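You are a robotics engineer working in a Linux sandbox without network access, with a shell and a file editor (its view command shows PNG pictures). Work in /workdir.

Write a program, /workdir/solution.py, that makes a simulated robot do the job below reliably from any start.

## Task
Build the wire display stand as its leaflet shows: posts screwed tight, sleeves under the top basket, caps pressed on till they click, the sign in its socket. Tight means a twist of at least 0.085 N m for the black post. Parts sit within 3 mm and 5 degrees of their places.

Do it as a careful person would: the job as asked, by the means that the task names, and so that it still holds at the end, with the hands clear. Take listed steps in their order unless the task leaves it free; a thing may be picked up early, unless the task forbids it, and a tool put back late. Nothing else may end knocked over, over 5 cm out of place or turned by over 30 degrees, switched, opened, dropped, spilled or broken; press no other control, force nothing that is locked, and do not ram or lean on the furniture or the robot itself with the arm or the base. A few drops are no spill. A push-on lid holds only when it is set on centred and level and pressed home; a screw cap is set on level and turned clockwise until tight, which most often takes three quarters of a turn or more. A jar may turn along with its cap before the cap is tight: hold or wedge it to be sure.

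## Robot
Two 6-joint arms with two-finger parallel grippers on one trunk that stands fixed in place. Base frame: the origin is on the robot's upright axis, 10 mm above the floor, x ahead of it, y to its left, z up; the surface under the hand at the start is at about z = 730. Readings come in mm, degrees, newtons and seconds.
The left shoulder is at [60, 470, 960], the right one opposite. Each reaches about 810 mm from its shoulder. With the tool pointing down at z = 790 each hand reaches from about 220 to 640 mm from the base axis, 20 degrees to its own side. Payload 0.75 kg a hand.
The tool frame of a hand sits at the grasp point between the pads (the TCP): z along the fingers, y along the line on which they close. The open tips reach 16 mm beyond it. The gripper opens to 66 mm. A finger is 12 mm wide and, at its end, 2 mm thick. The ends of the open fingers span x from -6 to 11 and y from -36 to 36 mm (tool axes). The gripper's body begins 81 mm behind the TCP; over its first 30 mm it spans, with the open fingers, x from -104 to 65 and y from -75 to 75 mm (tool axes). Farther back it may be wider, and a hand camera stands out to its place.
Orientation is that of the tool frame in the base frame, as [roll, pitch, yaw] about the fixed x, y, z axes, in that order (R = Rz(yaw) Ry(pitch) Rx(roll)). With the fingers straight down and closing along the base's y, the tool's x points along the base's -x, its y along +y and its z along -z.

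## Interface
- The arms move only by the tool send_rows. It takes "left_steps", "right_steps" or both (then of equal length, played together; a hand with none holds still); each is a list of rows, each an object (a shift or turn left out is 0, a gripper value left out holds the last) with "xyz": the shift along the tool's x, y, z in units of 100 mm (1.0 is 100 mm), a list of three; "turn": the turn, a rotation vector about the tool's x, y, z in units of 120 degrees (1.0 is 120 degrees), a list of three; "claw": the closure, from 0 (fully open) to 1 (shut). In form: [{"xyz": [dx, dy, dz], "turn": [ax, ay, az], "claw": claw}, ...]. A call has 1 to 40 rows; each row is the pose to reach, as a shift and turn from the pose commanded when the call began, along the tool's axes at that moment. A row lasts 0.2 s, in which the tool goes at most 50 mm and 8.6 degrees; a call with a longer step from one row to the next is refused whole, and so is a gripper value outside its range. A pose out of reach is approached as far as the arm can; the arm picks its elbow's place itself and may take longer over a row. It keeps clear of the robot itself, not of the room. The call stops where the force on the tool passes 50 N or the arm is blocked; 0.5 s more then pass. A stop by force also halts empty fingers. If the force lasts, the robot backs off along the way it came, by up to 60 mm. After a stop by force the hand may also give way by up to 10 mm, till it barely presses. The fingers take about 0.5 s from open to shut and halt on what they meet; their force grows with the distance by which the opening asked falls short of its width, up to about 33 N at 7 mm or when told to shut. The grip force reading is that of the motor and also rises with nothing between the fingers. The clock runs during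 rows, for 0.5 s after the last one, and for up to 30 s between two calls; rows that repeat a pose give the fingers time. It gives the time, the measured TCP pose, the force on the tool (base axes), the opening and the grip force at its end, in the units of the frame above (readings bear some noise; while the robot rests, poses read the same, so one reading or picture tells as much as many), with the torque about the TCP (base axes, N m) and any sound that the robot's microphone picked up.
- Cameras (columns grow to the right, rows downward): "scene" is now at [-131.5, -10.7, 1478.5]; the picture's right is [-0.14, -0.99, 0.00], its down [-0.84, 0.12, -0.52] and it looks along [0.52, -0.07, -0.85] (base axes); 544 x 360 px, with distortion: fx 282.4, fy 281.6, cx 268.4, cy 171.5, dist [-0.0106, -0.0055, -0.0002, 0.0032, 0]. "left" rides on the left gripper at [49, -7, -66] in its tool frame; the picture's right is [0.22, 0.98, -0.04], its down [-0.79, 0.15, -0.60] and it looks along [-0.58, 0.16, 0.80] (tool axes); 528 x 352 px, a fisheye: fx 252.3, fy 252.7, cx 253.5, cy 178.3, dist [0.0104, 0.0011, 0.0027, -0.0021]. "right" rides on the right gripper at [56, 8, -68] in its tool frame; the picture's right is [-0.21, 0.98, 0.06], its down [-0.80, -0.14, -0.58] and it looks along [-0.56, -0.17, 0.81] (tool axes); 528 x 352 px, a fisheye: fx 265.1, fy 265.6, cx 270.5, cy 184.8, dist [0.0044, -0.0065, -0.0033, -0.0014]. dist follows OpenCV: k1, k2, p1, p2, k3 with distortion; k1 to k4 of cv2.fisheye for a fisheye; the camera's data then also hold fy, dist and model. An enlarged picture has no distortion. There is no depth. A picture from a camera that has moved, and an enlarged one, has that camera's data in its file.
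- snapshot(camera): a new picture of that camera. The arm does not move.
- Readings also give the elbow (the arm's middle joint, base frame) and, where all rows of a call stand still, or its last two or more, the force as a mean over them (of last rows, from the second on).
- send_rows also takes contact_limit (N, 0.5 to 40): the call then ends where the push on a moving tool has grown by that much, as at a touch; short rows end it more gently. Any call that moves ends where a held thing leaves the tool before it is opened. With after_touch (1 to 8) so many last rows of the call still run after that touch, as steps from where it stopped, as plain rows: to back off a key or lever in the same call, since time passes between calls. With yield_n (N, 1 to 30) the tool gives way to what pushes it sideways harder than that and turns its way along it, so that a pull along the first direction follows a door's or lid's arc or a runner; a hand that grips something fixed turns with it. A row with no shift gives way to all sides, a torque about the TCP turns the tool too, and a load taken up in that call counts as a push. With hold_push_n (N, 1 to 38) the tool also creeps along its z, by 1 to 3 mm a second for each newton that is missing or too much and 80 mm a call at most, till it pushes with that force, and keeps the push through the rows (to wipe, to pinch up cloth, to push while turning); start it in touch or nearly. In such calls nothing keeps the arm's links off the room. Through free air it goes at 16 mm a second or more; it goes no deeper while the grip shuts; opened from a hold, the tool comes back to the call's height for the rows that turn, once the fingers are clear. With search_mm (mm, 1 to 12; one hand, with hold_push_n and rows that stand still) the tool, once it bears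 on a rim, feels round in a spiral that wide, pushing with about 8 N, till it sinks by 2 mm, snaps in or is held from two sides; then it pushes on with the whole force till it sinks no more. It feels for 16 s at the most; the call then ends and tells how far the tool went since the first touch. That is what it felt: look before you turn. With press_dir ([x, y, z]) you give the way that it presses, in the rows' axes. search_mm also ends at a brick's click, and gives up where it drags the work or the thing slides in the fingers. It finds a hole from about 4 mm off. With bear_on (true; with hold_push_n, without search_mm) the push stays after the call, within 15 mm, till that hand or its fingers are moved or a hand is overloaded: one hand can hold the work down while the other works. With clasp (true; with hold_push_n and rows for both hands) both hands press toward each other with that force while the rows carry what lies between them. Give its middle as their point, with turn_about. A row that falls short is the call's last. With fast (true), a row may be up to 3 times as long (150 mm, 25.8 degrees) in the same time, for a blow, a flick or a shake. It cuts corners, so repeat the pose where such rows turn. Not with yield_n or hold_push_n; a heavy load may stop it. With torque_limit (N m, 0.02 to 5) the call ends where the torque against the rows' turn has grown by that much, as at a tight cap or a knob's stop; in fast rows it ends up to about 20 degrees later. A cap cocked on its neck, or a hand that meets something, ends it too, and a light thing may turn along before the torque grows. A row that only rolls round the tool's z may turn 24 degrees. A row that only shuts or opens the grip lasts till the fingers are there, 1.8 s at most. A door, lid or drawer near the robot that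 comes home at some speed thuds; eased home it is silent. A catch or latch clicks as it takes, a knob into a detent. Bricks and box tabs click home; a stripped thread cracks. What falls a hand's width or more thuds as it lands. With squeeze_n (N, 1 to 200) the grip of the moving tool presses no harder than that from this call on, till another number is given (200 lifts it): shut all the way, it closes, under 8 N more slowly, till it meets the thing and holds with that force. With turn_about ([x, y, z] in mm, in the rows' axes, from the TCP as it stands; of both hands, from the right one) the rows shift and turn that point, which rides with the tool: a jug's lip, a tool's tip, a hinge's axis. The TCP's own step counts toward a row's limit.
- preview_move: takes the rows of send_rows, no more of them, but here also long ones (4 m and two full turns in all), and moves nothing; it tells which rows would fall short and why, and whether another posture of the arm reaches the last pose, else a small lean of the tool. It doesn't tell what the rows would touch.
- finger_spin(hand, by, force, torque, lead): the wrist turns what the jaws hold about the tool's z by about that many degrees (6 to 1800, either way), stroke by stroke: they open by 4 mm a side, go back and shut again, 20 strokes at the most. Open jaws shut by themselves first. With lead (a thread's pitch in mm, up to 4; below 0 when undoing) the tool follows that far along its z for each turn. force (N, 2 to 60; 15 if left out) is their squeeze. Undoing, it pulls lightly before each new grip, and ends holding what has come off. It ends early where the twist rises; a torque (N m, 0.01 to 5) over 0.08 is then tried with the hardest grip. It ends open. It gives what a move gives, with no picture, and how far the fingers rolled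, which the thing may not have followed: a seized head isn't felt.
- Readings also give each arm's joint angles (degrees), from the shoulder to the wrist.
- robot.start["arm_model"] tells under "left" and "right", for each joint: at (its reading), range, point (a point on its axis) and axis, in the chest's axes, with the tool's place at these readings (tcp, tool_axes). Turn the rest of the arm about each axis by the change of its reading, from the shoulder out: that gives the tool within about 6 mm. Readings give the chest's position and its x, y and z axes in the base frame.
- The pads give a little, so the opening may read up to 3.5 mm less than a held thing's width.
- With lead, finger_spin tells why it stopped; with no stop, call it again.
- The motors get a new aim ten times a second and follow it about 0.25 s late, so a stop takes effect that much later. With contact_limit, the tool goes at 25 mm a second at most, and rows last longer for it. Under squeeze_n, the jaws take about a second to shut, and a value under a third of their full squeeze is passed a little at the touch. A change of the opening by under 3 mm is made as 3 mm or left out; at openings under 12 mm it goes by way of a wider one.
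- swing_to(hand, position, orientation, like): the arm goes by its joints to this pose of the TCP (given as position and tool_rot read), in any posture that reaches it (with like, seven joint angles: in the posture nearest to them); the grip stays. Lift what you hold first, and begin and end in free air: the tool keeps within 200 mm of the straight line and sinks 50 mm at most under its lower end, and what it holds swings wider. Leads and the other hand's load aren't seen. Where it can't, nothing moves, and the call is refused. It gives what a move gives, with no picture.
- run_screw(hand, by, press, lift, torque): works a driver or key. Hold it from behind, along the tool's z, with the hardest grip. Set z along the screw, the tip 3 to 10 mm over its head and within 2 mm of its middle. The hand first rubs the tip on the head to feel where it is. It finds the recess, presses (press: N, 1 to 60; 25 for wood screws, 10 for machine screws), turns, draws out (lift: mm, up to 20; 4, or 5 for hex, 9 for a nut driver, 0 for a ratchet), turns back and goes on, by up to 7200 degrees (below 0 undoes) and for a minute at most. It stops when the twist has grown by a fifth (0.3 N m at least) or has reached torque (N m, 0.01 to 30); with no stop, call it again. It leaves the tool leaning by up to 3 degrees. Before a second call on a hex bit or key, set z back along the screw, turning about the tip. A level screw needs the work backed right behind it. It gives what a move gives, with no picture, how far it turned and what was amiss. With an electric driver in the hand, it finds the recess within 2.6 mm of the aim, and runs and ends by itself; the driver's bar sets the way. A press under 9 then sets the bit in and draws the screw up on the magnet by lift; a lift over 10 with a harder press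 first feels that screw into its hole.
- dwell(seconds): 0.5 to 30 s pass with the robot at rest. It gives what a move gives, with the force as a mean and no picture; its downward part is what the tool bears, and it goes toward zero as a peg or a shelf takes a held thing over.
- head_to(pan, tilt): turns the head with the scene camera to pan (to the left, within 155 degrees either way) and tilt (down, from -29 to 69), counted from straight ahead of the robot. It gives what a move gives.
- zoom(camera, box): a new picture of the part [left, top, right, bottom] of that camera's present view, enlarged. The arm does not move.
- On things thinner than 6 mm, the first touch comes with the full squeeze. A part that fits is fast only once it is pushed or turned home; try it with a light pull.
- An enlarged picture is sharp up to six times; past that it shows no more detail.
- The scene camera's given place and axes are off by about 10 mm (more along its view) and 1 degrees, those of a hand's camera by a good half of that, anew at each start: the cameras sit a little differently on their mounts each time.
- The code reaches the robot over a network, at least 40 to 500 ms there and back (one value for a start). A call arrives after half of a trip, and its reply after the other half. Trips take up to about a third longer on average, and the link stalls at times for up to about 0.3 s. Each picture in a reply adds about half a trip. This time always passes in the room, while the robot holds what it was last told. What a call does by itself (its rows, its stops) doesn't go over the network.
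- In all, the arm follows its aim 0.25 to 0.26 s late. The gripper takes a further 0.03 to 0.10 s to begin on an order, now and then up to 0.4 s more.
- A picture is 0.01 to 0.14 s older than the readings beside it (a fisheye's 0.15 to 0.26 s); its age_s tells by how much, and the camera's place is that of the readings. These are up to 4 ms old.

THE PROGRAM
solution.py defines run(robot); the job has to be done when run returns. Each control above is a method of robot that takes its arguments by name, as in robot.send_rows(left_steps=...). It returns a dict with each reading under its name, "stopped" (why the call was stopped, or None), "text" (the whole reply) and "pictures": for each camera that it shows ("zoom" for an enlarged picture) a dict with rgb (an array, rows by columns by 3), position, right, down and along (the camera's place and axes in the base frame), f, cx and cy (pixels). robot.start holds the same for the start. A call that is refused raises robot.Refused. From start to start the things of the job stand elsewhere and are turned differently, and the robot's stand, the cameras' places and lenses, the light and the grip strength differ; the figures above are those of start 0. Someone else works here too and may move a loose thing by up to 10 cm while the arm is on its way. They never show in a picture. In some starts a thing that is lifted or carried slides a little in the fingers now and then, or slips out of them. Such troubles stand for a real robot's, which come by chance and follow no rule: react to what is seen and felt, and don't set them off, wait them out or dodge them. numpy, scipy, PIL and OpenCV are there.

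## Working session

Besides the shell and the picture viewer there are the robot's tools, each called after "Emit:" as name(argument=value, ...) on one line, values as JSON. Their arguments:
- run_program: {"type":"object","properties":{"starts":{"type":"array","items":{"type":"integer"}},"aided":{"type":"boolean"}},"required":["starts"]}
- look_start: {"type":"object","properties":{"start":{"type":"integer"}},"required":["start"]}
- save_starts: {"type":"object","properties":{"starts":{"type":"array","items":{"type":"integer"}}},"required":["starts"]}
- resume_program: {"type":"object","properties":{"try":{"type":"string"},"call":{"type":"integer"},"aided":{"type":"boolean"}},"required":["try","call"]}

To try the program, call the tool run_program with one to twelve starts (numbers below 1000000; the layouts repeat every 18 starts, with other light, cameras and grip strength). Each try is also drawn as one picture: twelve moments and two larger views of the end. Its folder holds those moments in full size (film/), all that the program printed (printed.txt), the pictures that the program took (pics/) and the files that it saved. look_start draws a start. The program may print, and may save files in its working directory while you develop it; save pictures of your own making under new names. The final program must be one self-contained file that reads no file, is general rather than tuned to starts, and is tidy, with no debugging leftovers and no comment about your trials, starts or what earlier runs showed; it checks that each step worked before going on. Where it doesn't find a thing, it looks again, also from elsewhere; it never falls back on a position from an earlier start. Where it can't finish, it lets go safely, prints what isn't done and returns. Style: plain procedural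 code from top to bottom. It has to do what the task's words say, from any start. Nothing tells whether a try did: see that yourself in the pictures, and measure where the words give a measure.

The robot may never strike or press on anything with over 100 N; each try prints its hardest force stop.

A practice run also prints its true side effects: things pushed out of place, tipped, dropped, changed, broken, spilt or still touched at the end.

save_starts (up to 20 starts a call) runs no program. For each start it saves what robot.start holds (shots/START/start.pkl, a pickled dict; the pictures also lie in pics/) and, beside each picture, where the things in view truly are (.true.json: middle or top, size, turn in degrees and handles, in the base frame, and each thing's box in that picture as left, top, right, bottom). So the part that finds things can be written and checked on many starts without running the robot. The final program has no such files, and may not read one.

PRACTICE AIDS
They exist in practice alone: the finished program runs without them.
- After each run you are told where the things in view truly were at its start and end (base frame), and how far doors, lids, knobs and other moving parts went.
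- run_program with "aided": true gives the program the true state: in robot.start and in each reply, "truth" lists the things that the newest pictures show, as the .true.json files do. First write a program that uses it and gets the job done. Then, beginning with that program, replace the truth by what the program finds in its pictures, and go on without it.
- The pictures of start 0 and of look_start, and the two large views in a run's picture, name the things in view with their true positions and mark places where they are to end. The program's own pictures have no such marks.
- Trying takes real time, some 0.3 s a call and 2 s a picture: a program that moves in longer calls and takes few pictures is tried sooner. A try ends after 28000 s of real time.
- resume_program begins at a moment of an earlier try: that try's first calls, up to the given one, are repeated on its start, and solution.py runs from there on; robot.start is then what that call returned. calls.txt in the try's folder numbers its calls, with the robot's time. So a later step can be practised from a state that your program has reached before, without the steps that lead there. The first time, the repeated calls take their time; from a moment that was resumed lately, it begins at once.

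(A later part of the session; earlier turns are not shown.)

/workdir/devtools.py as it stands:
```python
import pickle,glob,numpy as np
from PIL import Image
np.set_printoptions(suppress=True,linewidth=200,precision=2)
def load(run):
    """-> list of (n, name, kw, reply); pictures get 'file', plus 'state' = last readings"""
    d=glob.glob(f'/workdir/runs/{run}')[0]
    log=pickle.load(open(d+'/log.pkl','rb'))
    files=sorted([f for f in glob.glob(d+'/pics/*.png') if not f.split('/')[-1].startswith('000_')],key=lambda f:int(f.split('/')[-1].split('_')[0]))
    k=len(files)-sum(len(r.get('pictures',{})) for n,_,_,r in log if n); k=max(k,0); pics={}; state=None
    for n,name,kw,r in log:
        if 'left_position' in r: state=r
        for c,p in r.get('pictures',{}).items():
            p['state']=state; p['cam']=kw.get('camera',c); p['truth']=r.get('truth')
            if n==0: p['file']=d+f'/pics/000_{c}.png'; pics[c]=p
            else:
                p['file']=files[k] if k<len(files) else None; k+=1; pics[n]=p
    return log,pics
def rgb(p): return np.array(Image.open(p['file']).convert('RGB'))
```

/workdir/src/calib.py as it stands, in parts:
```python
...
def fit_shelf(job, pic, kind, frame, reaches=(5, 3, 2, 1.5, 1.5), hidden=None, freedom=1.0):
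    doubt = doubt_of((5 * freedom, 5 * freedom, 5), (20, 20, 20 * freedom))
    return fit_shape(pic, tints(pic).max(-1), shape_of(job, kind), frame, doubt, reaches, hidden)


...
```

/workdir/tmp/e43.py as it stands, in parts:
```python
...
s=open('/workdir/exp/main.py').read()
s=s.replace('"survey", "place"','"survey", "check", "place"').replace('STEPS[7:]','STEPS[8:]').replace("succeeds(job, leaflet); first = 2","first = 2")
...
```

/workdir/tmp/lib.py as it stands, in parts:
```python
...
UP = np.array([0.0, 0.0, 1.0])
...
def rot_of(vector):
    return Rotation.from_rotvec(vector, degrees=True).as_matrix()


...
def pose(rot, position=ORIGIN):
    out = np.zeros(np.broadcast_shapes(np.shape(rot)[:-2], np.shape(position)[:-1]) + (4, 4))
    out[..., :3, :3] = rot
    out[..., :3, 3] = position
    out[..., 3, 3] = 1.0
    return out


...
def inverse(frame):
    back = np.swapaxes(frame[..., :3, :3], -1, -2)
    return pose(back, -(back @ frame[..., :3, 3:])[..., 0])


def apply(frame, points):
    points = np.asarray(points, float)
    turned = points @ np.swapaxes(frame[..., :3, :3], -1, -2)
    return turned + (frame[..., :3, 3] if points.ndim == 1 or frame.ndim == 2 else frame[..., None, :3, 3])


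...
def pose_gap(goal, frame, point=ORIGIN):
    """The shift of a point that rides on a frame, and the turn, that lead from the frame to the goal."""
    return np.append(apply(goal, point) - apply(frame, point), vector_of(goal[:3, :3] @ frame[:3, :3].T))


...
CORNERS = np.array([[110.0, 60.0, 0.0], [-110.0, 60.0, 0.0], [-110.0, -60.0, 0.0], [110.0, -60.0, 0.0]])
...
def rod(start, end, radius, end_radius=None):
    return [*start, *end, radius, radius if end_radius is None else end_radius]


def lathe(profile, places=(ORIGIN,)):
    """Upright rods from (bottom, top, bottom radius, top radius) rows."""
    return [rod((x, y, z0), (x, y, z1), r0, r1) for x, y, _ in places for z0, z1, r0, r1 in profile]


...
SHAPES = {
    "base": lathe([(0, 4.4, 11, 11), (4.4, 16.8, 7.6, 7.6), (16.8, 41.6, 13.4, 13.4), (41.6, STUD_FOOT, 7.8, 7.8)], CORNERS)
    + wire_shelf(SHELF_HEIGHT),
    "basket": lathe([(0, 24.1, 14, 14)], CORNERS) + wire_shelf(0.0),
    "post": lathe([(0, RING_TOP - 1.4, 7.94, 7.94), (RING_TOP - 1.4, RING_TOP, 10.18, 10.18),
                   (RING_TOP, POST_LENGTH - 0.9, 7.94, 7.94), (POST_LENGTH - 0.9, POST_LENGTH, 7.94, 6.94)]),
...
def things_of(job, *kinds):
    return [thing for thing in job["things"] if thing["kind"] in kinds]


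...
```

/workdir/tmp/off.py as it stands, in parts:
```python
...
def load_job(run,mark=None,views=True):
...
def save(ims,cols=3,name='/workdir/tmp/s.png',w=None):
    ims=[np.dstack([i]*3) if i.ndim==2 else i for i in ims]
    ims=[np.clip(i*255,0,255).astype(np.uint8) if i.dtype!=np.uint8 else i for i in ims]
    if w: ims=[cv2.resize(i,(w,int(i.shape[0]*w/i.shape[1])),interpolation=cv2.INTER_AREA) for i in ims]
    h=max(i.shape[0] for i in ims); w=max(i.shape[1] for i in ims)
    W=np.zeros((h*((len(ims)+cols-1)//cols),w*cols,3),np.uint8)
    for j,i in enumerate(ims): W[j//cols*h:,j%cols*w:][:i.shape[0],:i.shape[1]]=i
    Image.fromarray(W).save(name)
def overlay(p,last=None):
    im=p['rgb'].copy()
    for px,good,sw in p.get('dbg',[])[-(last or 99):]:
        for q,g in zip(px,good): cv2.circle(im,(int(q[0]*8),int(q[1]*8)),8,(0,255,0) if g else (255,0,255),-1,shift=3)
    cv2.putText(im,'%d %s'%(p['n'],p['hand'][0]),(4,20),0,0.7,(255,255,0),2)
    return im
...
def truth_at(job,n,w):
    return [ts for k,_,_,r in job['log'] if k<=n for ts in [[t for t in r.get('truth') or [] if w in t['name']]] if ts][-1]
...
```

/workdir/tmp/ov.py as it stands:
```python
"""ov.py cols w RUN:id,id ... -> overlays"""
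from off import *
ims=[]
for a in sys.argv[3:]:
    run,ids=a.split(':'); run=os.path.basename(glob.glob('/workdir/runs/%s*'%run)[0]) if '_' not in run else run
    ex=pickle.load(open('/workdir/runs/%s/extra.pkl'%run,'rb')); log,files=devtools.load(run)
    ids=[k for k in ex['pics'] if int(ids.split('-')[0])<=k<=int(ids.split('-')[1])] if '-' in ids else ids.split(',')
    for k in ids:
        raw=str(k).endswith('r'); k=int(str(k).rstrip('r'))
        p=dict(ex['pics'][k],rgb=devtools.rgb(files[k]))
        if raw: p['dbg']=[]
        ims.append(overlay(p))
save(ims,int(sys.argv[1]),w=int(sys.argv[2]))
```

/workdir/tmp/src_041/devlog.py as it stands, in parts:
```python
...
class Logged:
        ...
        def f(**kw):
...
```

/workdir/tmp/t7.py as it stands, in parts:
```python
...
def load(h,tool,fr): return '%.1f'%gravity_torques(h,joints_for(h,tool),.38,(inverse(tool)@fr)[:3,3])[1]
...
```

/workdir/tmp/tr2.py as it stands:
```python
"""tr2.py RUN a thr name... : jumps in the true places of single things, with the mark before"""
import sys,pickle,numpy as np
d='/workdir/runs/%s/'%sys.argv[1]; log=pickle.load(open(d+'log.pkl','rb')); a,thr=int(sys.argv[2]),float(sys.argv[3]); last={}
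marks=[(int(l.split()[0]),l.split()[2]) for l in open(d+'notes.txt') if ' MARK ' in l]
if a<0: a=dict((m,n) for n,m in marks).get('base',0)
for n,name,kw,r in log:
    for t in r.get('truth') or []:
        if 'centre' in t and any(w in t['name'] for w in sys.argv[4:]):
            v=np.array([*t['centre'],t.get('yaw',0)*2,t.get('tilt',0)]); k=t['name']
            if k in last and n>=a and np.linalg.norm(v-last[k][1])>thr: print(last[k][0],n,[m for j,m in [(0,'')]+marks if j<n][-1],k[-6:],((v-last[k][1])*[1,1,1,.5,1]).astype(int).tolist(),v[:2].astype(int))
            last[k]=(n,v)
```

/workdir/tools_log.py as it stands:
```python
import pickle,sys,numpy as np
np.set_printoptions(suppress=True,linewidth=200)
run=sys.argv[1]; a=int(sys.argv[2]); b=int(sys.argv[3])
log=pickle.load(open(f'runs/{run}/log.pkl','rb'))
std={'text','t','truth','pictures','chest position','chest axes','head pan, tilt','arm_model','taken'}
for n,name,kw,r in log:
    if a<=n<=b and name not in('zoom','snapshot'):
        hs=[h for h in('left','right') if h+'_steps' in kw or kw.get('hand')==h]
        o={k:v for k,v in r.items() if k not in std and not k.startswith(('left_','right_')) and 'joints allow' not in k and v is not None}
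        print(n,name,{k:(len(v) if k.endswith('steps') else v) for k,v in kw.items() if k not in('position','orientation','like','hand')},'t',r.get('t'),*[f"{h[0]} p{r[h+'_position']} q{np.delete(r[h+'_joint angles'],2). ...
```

```bash
cd /workdir/tmp && python ov.py 3 480 045_start124:182 045_start124:252 045_start119:1345 045_start119:624 045_start133:233 045_start111:1264; cd ..; python tools_log.py 045_start119 621 634 | cut -c1-220; cd tmp; python tr2.py 045_start111 1240 10 cap | head -5
```

```text
621 send_rows {'left_steps': 40, 'torque_limit': 0.08} t 913.3 l p[495.9,78.1,928.3] q[40.9,59.2,18.2,3.1,101.1,-132.3] F[5.4,-3.7,10.3] M[0.6,0.14,0.0] w13.4 g33.0 {}
622 send_rows {'left_steps': 1, 'squeeze_n': 200} t 914.5 l p[494.5,78.5,920.9] q[40.9,59.8,18.4,3.2,101.2,-132.3] F[-2.5,1.5,-1.9] M[-0.05,-0.21,0.01] w28.4 g0.1 {}
623 dwell {'seconds': 0.5} t 915.6 {}
625 send_rows {'left_steps': 13} t 919.3 l p[493.7,78.8,913.4] q[40.9,59.7,20.1,3.3,100.3,137.7] F[2.6,-1.8,-3.1] M[-0.1,-0.11,0.0] w28.4 g0.1 {}
626 send_rows {'left_steps': 3} t 920.5 l p[492.2,80.6,925.0] q[40.9,58.5,20.3,3.3,101.1,137.6] F[11.3,-9.5,-1.0] M[0.09,0.14,0.01] w28.4 g0.0 {}
627 send_rows {'left_steps': 2} t 921.5 l p[494.4,78.1,928.9] q[40.9,59.8,17.0,3.5,102.2,137.6] F[-0.3,0.7,-2.1] M[-0.16,-0.11,-0.02] w28.4 g0.0 {}
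628 send_rows {'left_steps': 1} t 922.2 l p[496.2,76.3,927.2] q[40.9,59.7,17.4,3.5,101.2,137.6] F[4.4,-2.7,0.0] M[0.1,0.21,-0.05] w28.4 g0.0 {}
629 send_rows {'left_steps': 1} t 923.1 l p[494.0,78.5,931.7] q[40.9,58.1,19.8,3.5,100.7,137.6] F[11.1,-9.2,0.3] M[0.17,0.16,-0.04] w28.4 g0.1 {}
630 send_rows {'left_steps': 1} t 924.2 l p[495.4,76.3,923.2] q[40.9,58.8,20.1,3.5,99.7,137.6] F[-6.8,6.6,-1.0] M[-0.13,-0.15,0.0] w28.4 g0.0 {}
631 send_rows {'left_steps': 2} t 925.2 l p[491.8,79.8,927.3] q[40.9,58.1,20.5,3.5,100.9,137.6] F[8.6,-6.2,-1.8] M[-0.21,-0.09,-0.02] w28.4 g0.0 {}
632 send_rows {'left_steps': 1} t 926.0 l p[494.0,78.2,920.5] q[40.9,57.9,22.4,3.4,98.8,137.6] F[10.5,-9.7,0.7] M[0.15,0.1,0.0] w28.4 g0.1 {}
633 send_rows {'left_steps': 2} t 926.9 l p[491.1,81.1,939.3] q[40.9,58.6,17.2,3.4,103.4,137.6] F[-4.8,4.3,-1.2] M[-0.19,-0.12,-0.03] w28.4 g0.0 {}
634 send_rows {'left_steps': 6} t 928.7 l p[490.6,81.6,966.5] q[40.9,48.8,31.2,3.5,94.4,137.6] F[14.5,-12.0,2.9] M[0.13,0.16,0.01] w28.4 g0.1 {}
1239 1240 on-cap1 st cap [-146, -187, -2, 73, 0] [292 -34]
1240 1240 on-cap1 st cap [146, 187, 2, -73, 0] [438 153]
1240 1241 on-cap1 st cap [-146, -187, -2, 73, 0] [292 -34]
1241 1241 on-cap1 st cap [146, 187, 2, -73, 0] [438 153]
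1241 1242 on-cap1 st cap [-146, -188, -2, 73, 0] [292 -35]Traceback (most recent call last):
  File "/workdir/tmp/tr2.py", line 10, in <module>
    if k in last and n>=a and np.linalg.norm(v-last[k][1])>thr: print(last[k][0],n,[m for j,m in [(0,'')]+marks if j<n][-1],k[-6:],((v-last[k][1])*[1,1,1,.5,1]).astype(int).tolist(),v[:2].astype(int))
                                                                ~~~~~^^^^^^^^^^^^^^^^^^^^^^^^^^^^^^^^^^^^^^^^^^^^^^^^^^^^^^^^^^^^^^^^^^^^^^^^^^^^^^^^^^^^^^^^^^^^^^^^^^^^^^^^^^^^^^^^^^^^^^^^^^^^^^^^^^^
BrokenPipeError: [Errno 32] Broken pipe
```

View /workdir/tmp/s.png

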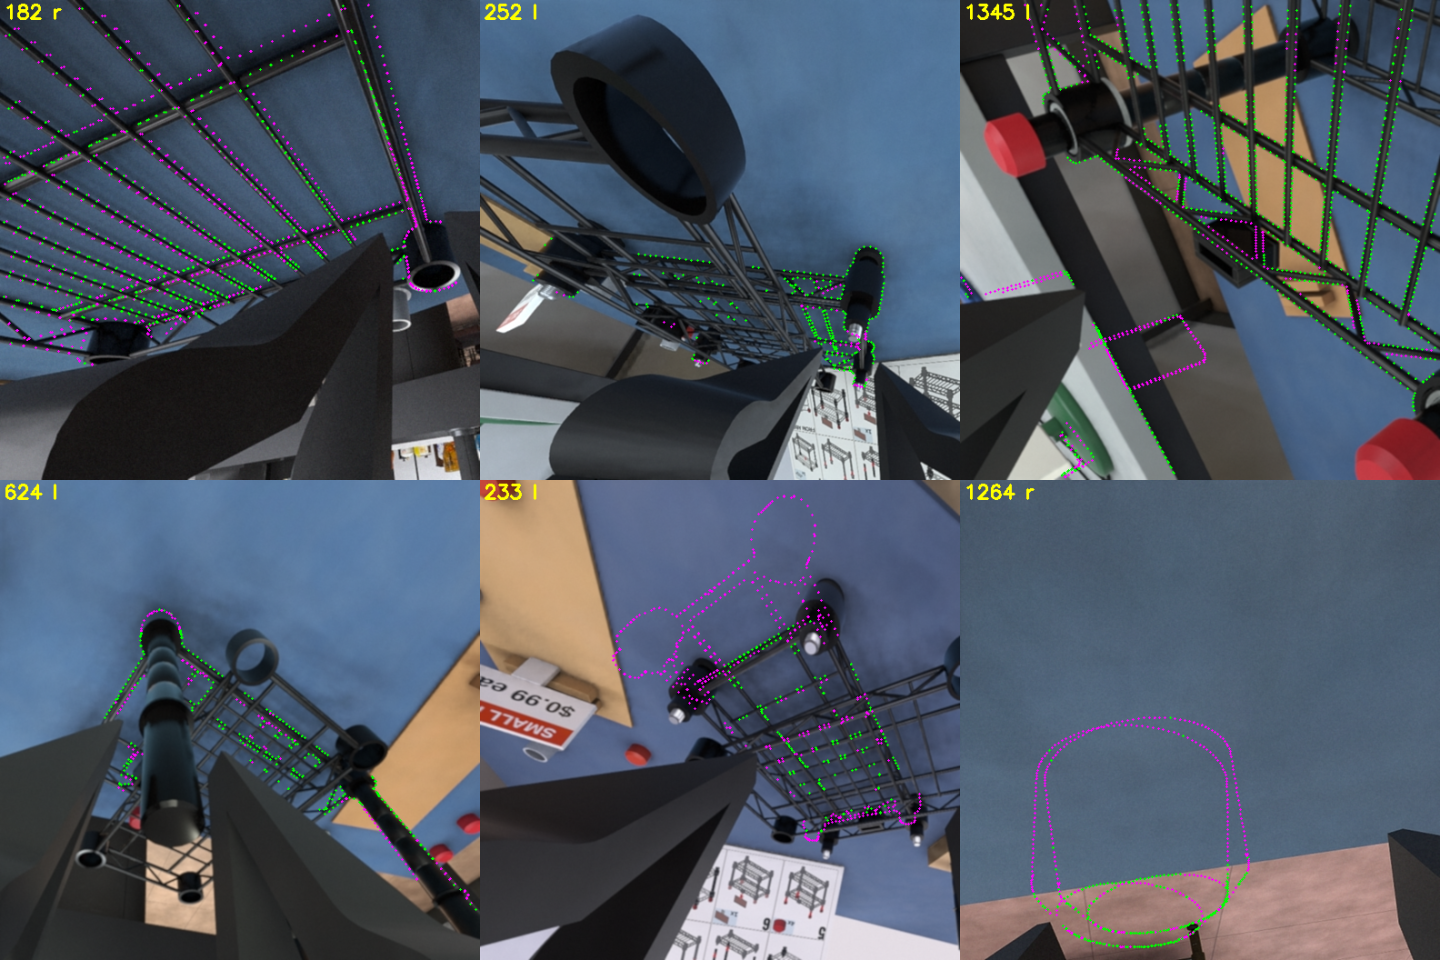

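```bash
cd /workdir/tmp && cat > r2.py <<'E'
from off import *
job=load_job('045_start124','place',False); print(job['scale'],job['table'],job['basket']['pose'][:3,3],truth_at(job,182,'basket'))
chance=np.random.default_rng(0); ims=[]
p=job['pic'](182); fr=inverse(p['pose'])@job['basket']['pose']
fs=[fit_shelf(job,p,'basket',fr@pose(rot_of(n[:3]),n[3:]),(8,6,4,2.5,1.5,1.5)) for n in chance.normal(size=(200,6))*[1,1,1,3,3,3]]
fs.sort(key=lambda f:-f['share'])
for g in fs[:3]: print(g['share'],pose_gap(p['pose']@g['pose'],job['basket']['pose']))
fit_shelf(job,p,'basket',fs[0]['pose']); ims.append(overlay(p,1))
job=load_job('045_start119','has-sign0',False)
for k in (1344,1345): ims.append(job['pic'](k)['rgb'])
p=job['pic'](1344); s=things_of(job,'sign')[0]; print(apply(p['tool']@s['held'],UP*35),truth_at(job,1345,'price sign'),job['pic'](1345)['pose'][:3,3])
save(ims,3)
E
python r2.py; grep -h ' cal ' ../runs/045_start124/notes.txt
```

```text
0.9266100815768594 744.6204233977483 [450.18 -96.78 744.62] [{'name': 'top basket', 'centre': [450.0, -95.0, 754.0], 'size': [231.0, 137.0, 22.0], 'yaw': -103.0, 'tilt': 0, 'foot_top_z': [743.0, 765.0]}]
0.6828194 [-0.24  0.48 -0.98 -0.21  0.34  0.11]
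0.68229675 [-0.25  0.48 -0.98 -0.21  0.34  0.11]
0.68177897 [-0.25  0.48 -0.99 -0.21  0.34  0.11]
[462.72 -24.24 995.94] [{'name': 'price sign', 'centre': [461.0, -25.0, 998.0], 'size': [93.0, 4.0, 70.0], 'yaw': -115.0, 'tilt': 0, 'foot_top_z': [963.0, 1033.0]}] [417.29 149.34 999.01]
57 cal left 10 14 [0.12 0.47 0.14 0.35 0.28 0.52] [-0.03  0.02 -0.33  0.99 -0.61 -0.59]
116 cal right 14 15 [0.23 0.28 0.2  0.4  0.3  0.41] [-2.18 -0.63  0.41  5.11  0.65 -4.62]
```

View /workdir/tmp/s.png

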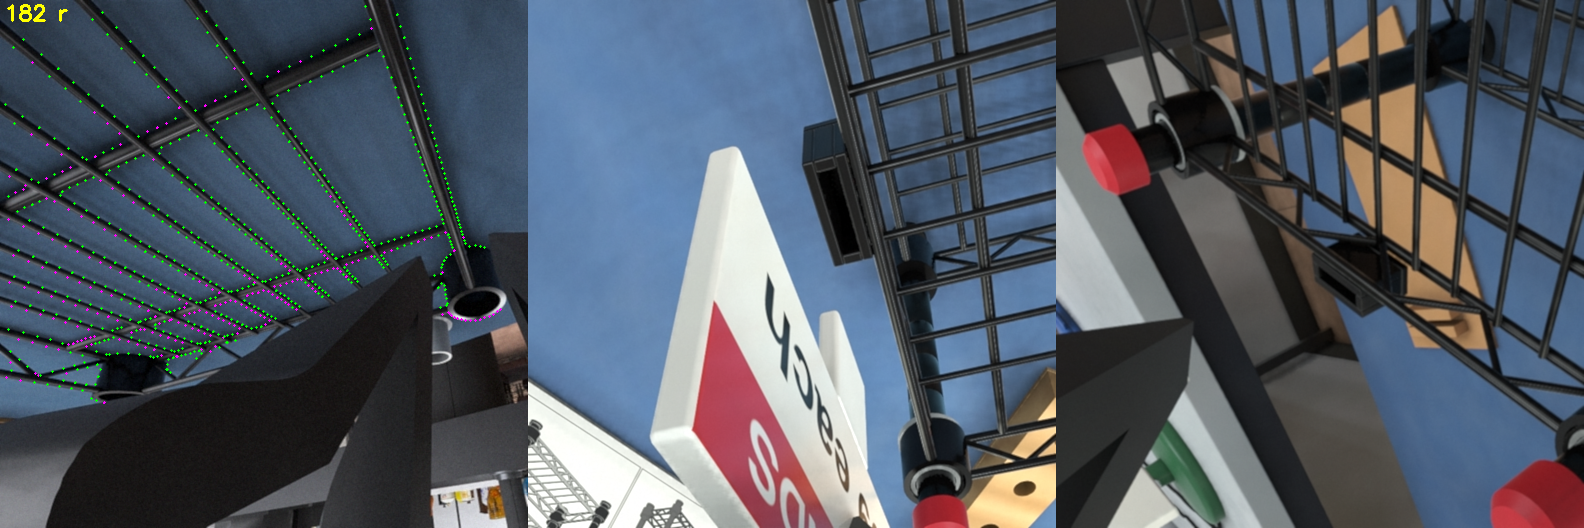

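```bash
cd /workdir/tmp && cat > r8.py <<'E'
from off import *
def shelf(z,pitch=18.5,ly=30,top=21.7,zc=4.3,zig=96.6,r=1.0):
    rods = [rod((x, -60, z + zc), (x, 60, z + zc), 1.2*r) for x in pitch * np.arange(-4, 5)]
    heights = (z + 1.95, z + top)
    xs, ys = np.linspace(-zig, zig, 9), np.linspace(-zig+50, zig-50, 5)
    for s in (1, -1):
        for h in heights:
            rods += [rod((-97, 60 * s, h), (97, 60 * s, h), 1.8*r), rod((110 * s, -47, h), (110 * s, 47, h), 1.8*r)]
        rods.append(rod((-110, ly * s, z + 1.8), (110, ly * s, z + 1.8), 1.8*r))
        rods += [rod((xs[k], 60 * s, heights[k % 2]), (xs[k + 1], 60 * s, heights[1 - k % 2]), 1.3*r) for k in range(8)]
        rods += [rod((110 * s, ys[k], heights[k % 2]), (110 * s, ys[k + 1], heights[1 - k % 2]), 1.3*r) for k in range(4)]
    return rods
from scipy.optimize import minimize_scalar
for st in sys.argv[1:]:
    job=load_job('045_start'+st,'cal',False); T=truth_at(job,job['n'],'basket')[0]
    ks=[k for k,p in job['ex']['pics'].items() if k<=job['n'] and not p.get('model')]
    ps=[]
    for k in ks:
        p=job['pic'](k); lib.SHAPES['basket']=lathe([(0, 24.1, 14, 14)], CORNERS)+shelf(0)
        f=fit_shelf(job,p,'basket',inverse(p['pose'])@job['basket']['pose'])
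        if f['share']>0.55 and f['count']>450: ps.append((p,f['pose']))
    ps=ps[:8]
    def score(**kw):
        lib.SHAPES['basket']=lathe([(0, 24.1, 14, 14)], CORNERS)+shelf(0,**kw); o=[]
        for p,fr in ps: fit_shelf(job,p,'basket',fr); o.append(p['close']); p['dbg']=[]
        return np.mean(o)
    best={}; s0=score()
    for key,vals in (('pitch',np.arange(17.8,19.3,0.15)),('ly',np.arange(29,31.1,0.33)),('top',np.arange(20.5,23,0.4))):
        sc=np.array([score(**best,**{key:v}) for v in vals]); i=np.clip(sc.argmax(),1,len(sc)-2); c=np.polyfit(vals[i-1:i+2],sc[i-1:i+2],2); best[key]=-c[1]/2/c[0]
    print(st,'size',T['size'],'true %.3f est %.3f'%(T['size'][0]/248,job['scale']),len(ps),{k:round(v,2) for k,v in best.items()},'%.3f -> %.3f'%(s0,score(**best)),flush=True)
E
(python r8.py 124 119 120 111 133 112 > a.txt &  python r8.py 113 134 118 110 123 126 > b.txt; wait); sort -k7 a.txt b.txt
```

```text
119 size [230.0, 137.0, 22.0] true 0.927 est 0.927 8 {'pitch': 18.5, 'ly': 30.03, 'top': 22.02} 0.756 -> 0.760
124 size [231.0, 137.0, 22.0] true 0.931 est 0.927 8 {'pitch': 18.51, 'ly': 30.01, 'top': 21.72} 0.706 -> 0.707
120 size [232.0, 137.0, 22.0] true 0.935 est 0.929 8 {'pitch': 18.5, 'ly': 30.0, 'top': 21.92} 0.795 -> 0.796
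133 size [234.0, 139.0, 23.0] true 0.944 est 0.941 8 {'pitch': 18.5, 'ly': 29.97, 'top': 22.21} 0.692 -> 0.698
111 size [236.0, 140.0, 23.0] true 0.952 est 0.951 8 {'pitch': 18.51, 'ly': 29.99, 'top': 22.03} 0.774 -> 0.777
134 size [238.0, 141.0, 23.0] true 0.960 est 0.953 8 {'pitch': 18.51, 'ly': 30.02, 'top': 21.87} 0.864 -> 0.866
112 size [238.0, 141.0, 23.0] true 0.960 est 0.954 8 {'pitch': 18.5, 'ly': 30.0, 'top': 21.83} 0.871 -> 0.872
113 size [239.0, 142.0, 23.0] true 0.964 est 0.959 8 {'pitch': 18.51, 'ly': 30.0, 'top': 21.87} 0.872 -> 0.873
118 size [242.0, 143.0, 23.0] true 0.976 est 0.970 8 {'pitch': 18.49, 'ly': 30.02, 'top': 21.99} 0.757 -> 0.762
110 size [246.0, 146.0, 24.0] true 0.992 est 0.987 8 {'pitch': 18.49, 'ly': 30.0, 'top': 21.95} 0.791 -> 0.795
123 size [246.0, 146.0, 24.0] true 0.992 est 0.990 8 {'pitch': 18.5, 'ly': 30.02, 'top': 21.85} 0.824 -> 0.826
126 size [249.0, 148.0, 24.0] true 1.004 est 1.001 8 {'pitch': 18.5, 'ly': 30.02, 'top': 21.86} 0.854 -> 0.855
```

```bash
cd /workdir && python tools_log.py 045_start126 160 163 | cut -c1-200;  python tools_log.py 045_start126 186 189 | cut -c1-200; python tools_log.py 045_start134 318 321 | cut -c1-200; python tools_log.py 045_start112 1184 1194 | cut -c1-200; grep -h 'grip.*basket' runs/04[45]_*/notes.txt | awk '{print $5}' | sort | uniq -c | tr '\n' ';'; cd tmp; cat > r9.py <<'E'
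from off import *
for run,a,b in (('045_start126',159,166),('045_start126',185,192),('045_start134',317,324)):
    log=pickle.load(open('../runs/'+run+'/log.pkl','rb')); last=None
    for k,name,kw,r in log:
        for t in (r.get('truth') or []) if a<=k<=b else []:
            if t['name']=='top basket' and (t['centre'],t['tilt'])!=last: print(run,k,t['centre'],t['yaw'],t['tilt']); last=(t['centre'],t['tilt'])
log=pickle.load(open('../runs/045_start112/log.pkl','rb'))
for k,name,kw,r in log:
    if 1186<=k<=1192 and name=='swing_to': print(k,np.array(kw['like']),np.array(kw['position']),list(r)[:2])
E
python r9.py
```

```text
160 send_rows {'left_steps': 1} t 216.8 l p[447.0,196.5,751.4] q[33.0,48.5,75.5,5.8,67.5,20.6] F[5.6,-3.5,-1.2] M[0.13,0.13,0.0] w17.9 g0.0 {}
161 send_rows {'left_steps': 1, 'squeeze_n': 200} t 218.2 l p[447.0,196.4,751.4] q[33.0,48.5,75.5,5.9,67.5,20.5] F[0.5,-0.4,0.0] M[-0.06,-0.16,-0.03] w3.6 g32.5 {}
162 send_rows {'left_steps': 12} t 220.6 l p[448.6,195.6,786.7] q[33.0,44.4,75.8,5.7,70.5,21.1] F[-1.9,1.9,-0.4] M[-0.09,-0.07,0.02] w0.0 g25.4 {'stopped': 'stopped in row 6 (left hand): the held thin
163 send_rows {'left_steps': 1, 'squeeze_n': 200} t 221.6 l p[448.6,195.6,786.7] q[33.0,44.4,75.8,5.7,70.5,21.1] F[-2.2,2.7,0.1] M[-0.09,-0.03,0.03] w0.0 g25.8 {}
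186 send_rows {'left_steps': 1} t 260.4 l p[439.7,192.8,751.6] q[32.9,50.2,72.8,8.0,72.1,20.6] F[0.1,0.4,-0.7] M[0.0,-0.13,-0.05] w17.9 g0.1 {}
187 send_rows {'left_steps': 1, 'squeeze_n': 200} t 261.4 l p[440.3,193.5,751.5] q[32.8,50.2,72.8,8.0,72.1,20.5] F[-2.5,1.9,-0.1] M[-0.07,-0.18,-0.03] w2.0 g33.5 {}
188 send_rows {'left_steps': 12} t 263.8 l p[441.3,191.6,788.6] q[32.8,46.3,72.5,8.0,76.0,21.1] F[2.6,-1.3,0.4] M[0.12,0.12,-0.07] w0.0 g26.2 {'stopped': 'stopped in row 7 (left hand): the held thing 
189 send_rows {'left_steps': 1, 'squeeze_n': 200} t 264.8 l p[441.3,191.6,788.6] q[32.8,46.3,72.5,8.0,76.0,21.0] F[3.5,-1.8,-0.2] M[0.19,0.13,-0.05] w0.0 g26.3 {}
318 send_rows {'right_steps': 9} t 510.2 r p[445.9,-208.3,756.7] q[32.6,46.2,78.9,4.1,65.7,29.7] F[-1.5,-1.6,3.3] M[-0.17,0.19,0.05] w17.7 g0.0 {}
319 send_rows {'right_steps': 1, 'squeeze_n': 200} t 511.8 r p[446.0,-207.9,757.6] q[32.6,46.2,78.7,4.1,66.0,29.8] F[1.7,1.9,0.0] M[-0.21,0.18,0.01] w3.4 g32.6 {}
320 send_rows {'right_steps': 12} t 514.2 r p[449.1,-205.9,793.1] q[32.6,42.4,78.1,4.1,69.6,30.1] F[-2.5,-1.5,-0.3] M[0.01,-0.21,0.0] w0.0 g25.3 {'stopped': 'stopped in row 6 (right hand): the held th
321 send_rows {'right_steps': 1, 'squeeze_n': 200} t 515.3 r p[449.1,-205.9,793.1] q[32.6,42.4,78.1,4.1,69.6,30.1] F[-3.0,-0.6,-0.4] M[0.06,-0.19,-0.01] w0.0 g25.8 {}
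1184 dwell {'seconds': 0.5} t 2007.3 {}
1185 send_rows {'right_steps': 1, 'squeeze_n': 200} t 2008.4 r p[305.7,-328.9,1018.1] q[29.6,-30.0,129.9,0.5,54.5,-58.8] F[0.5,0.3,-1.4] M[0.08,-0.23,0.0] w35.4 g0.0 {}
1186 swing_to {} t None {'refused': 'it found no way there; nothing moved'}
1187 swing_to {} t 2010.9 r p[221.5,-342.9,954.7] q[37.4,-33.1,141.0,0.9,62.3,-71.2] F[3.9,3.6,0.1] M[0.08,-0.2,0.04] w35.4 g0.0 {}
1188 swing_to {} t None {'refused': 'it found no way there; nothing moved'}
1189 swing_to {} t 2012.6 r p[180.0,-359.2,929.5] q[41.5,-34.9,146.7,1.1,66.2,-77.1] F[4.4,3.7,0.5] M[0.16,-0.16,-0.03] w35.4 g0.0 {}
1190 swing_to {} t None {'refused': 'it found no way there; nothing moved'}
1191 swing_to {} t 2014.2 r p[160.0,-370.0,917.7] q[43.3,-35.6,149.5,1.3,68.1,-80.5] F[4.4,3.5,0.5] M[0.07,-0.2,0.03] w35.4 g0.1 {}
1192 swing_to {} t None {'refused': 'it found no way there; nothing moved'}
1193 swing_to {} t 2016.2 r p[304.3,-329.5,1016.3] q[29.7,-30.2,130.3,0.4,54.5,-58.7] F[-3.6,-1.6,-2.2] M[-0.08,0.2,-0.01] w35.4 g0.0 {}
1194 dwell {'seconds': 0.5} t 2017.6 {}
      1 2.00;      5 3.10;     10 3.20;     10 3.30;     13 3.40;      4 3.50;      6 3.60;045_start126 159 [435.0, 87.0, 742.0] -96.0 0
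045_start126 162 [436.0, 87.0, 742.0] -95.0 0
045_start126 185 [434.0, 139.0, 742.0] -95.0 0
045_start126 188 [432.0, 138.0, 742.0] -95.0 0
045_start134 317 [451.0, -103.0, 753.0] -94.0 0
045_start134 319 [451.0, -102.0, 754.0] -94.0 0
045_start134 320 [452.0, -101.0, 753.0] -94.0 0
1186 [ 45.82 -36.73   0.   152.51   1.44  70.53 -83.33] [ 137.81 -383.12  907.14] ['refused']
1187 [ 37.78 -33.72   0.   141.17   0.94  62.54 -71.2 ] [ 219.35 -342.78  955.99] ['stopped', 'text']
1188 [ 45.82 -36.74   0.   152.52   1.29  70.53 -83.33] [ 138.15 -383.49  907.11] ['refused']
1189 [ 41.67 -35.17   0.   146.75   1.15  66.46 -77.36] [ 178.35 -359.74  929.67] ['stopped', 'text']
1190 [ 45.82 -36.74   0.   152.52   1.29  70.52 -83.33] [ 138.15 -383.5   907.11] ['refused']
1191 [ 43.72 -36.04   0.   149.56   1.24  68.42 -80.33] [ 158.4  -370.36  918.34] ['stopped', 'text']
1192 [ 45.82 -36.74   0.   152.52   1.29  70.52 -83.33] [ 138.15 -383.5   907.11] ['refused']
```

```bash
cd /workdir && sed -n '/^def gap_to_other_arm/,$p' src/space.py; grep -n 'JOINT_LOW =\|JOINT_HIGH =' src/kin.py; cat src/world.py | sed -n '/^def obstacles/,$p'
```

```text
def gap_to_other_arm(job, hand, q, balls, drop=0.0):
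    """Least distance of an arm at joint angles q from the other one, which may yet come down by the given drop."""
    mine = arm_balls(hand, q, balls).astype(np.float32)
    gap = np.full(mine.shape[:-1], 1000.0)
    for ball in arm_balls(OTHER[hand], true_joints(job, OTHER[hand]), hand_balls(job, OTHER[hand])).astype(np.float32):
        x, y, z = np.moveaxis(mine[..., :3] - ball[:3], -1, 0)
        gap = np.minimum(gap, np.sqrt(x ** 2 + y ** 2 + (z - np.clip(z, -drop, 0)) ** 2) - ball[3])
    return (gap - mine[..., 3]).min(-1) - 10.0


def free_room(job, hand, q, balls, prisms):
    return np.minimum(clearance(job, hand, q, balls, prisms), gap_to_other_arm(job, hand, q, balls))


def waypoints(hand, ends, count, chance):
    """Postures by chance round the way between two, and right above both, in the order of the detour that they make."""
    spread = np.array([12, 12, 15, 25, 25, 30]) * chance.uniform(0.2, 2.0, (count, 1))
    between = ends[0] + (ends[1] - ends[0]) * np.clip(chance.uniform(-0.3, 1.3, (count, 1)), 0, 1)
    between += spread * (chance.normal(size=(count, 6)) - [0, 1, 0.3, 0, 0, 0])
    tools, rises = forward(hand, ends)[np.arange(count) % 2], chance.uniform(0.15, 1, (count, 1)) ** 2
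    above = pose(rot_of(15 * rises * chance.normal(size=(count, 3))) @ tools[:, :3, :3],
                 tools[:, :3, 3] + 250 * rises * chance.normal(UP, 0.25, (count, 3)))
    q = np.vstack([np.clip(between, JOINT_LOW, JOINT_HIGH), joints_for(hand, above[:count // 3])])
    q = q[np.abs(q[:, 4]) > 10]
    return q[np.argsort(length((q[:, None] - ends) * JOINT_TRAVEL).sum(1))]


def route(job, hand, goal):
    """Joint angles to pass, one after the other, on a clear way to the goal."""
    ends, balls, prisms = np.array([true_joints(job, hand), goal]), hand_balls(job, hand), obstacles(job)

    def gaps(q):
        return np.stack([clearance(job, hand, q, balls, prisms), gap_to_other_arm(job, hand, q, balls)], -1)

    def is_clear(first, last):
        qs = np.linspace(first, last, 3 + int(length((last - first) * JOINT_TRAVEL) / 12))
        heights = forward(hand, qs)[:, 2, 3]
        needed = np.min(at_ends - 1.0 + length((qs[:, None] - ends) * JOINT_TRAVEL)[..., None] * margin / 240, axis=1)
        too_heavy = last[1] < first[1] - 1 and burden(job, hand, qs[-len(qs) // 2:])[:, 1].max() > SHOULDER_STRENGTH
        return heights.min() > min(heights[0], heights[-1]) - 30 and not too_heavy and np.all(gaps(qs) >= np.minimum(needed, margin))

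    at_ends = gaps(ends)
    for count, margin in ((150, 20.0), (400, 12.0), (900, 6.0)):
        if is_clear(*ends):
            return [goal]
        nodes = waypoints(hand, ends, count, job["chance"])
        nodes = np.vstack([ends, nodes[(gaps(nodes).min(-1) > margin + 6) & (burden(job, hand, nodes)[:, 1] < SHOULDER_STRENGTH)]])
        links, groups = np.zeros((len(nodes),) * 2), np.arange(len(nodes))
        for new in range(2, len(nodes)):
            spans = length((nodes[:new] - nodes[new]) * JOINT_TRAVEL)
            for old in {0, 1, *np.argsort(spans)[:4]}:
                pair = [new, old] if groups[old] == groups[1] else [old, new]
                if groups[0] != groups[1] and groups[old] != groups[new] and is_clear(*nodes[pair]):
                    links[old, new], groups[groups == groups[new]] = spans[old], groups[old]
        if groups[0] == groups[1]:
            onward, path = dijkstra(links, directed=False, indices=1, return_predecessors=True)[1], [0]
            while path[-1] != 1:
                path.append(onward[path[-1]])
                if len(path) > 2 and is_clear(nodes[path[-3]], nodes[path[-1]]):
                    del path[-2]
            return nodes[path[1:]]
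    job["goal"] = hand, goal  #dev
    mark(job, "route-%d" % job["robot"].n)  #dev
    raise Trouble("the %s arm finds no clear way" % hand)
119:JOINT_LOW = np.array([-168.0, -98.0, 22.0, -165.0, -96.0, -165.0])
120:JOINT_HIGH = np.array([168.0, 69.0, 170.0, 165.0, 118.0, 165.0])
def obstacles(job, ignore=()):
    """All that stands in the arms' way. Till the table has been surveyed, the arms keep high above it."""
    prisms = room_prisms(job) + [prism((740, 0), 0, (500, 2000), 0, 0, job["table"] + 165)] * (not job["surveyed"])
    for thing in job["fixtures"] + job["things"]:
        if thing["state"] not in ("held", "lost") and not any(thing is other for other in ignore):
            prisms += fixture_prisms(thing) if "boxes" in thing else thing_prisms(job, thing["kind"], thing["pose"])
    return prisms
```

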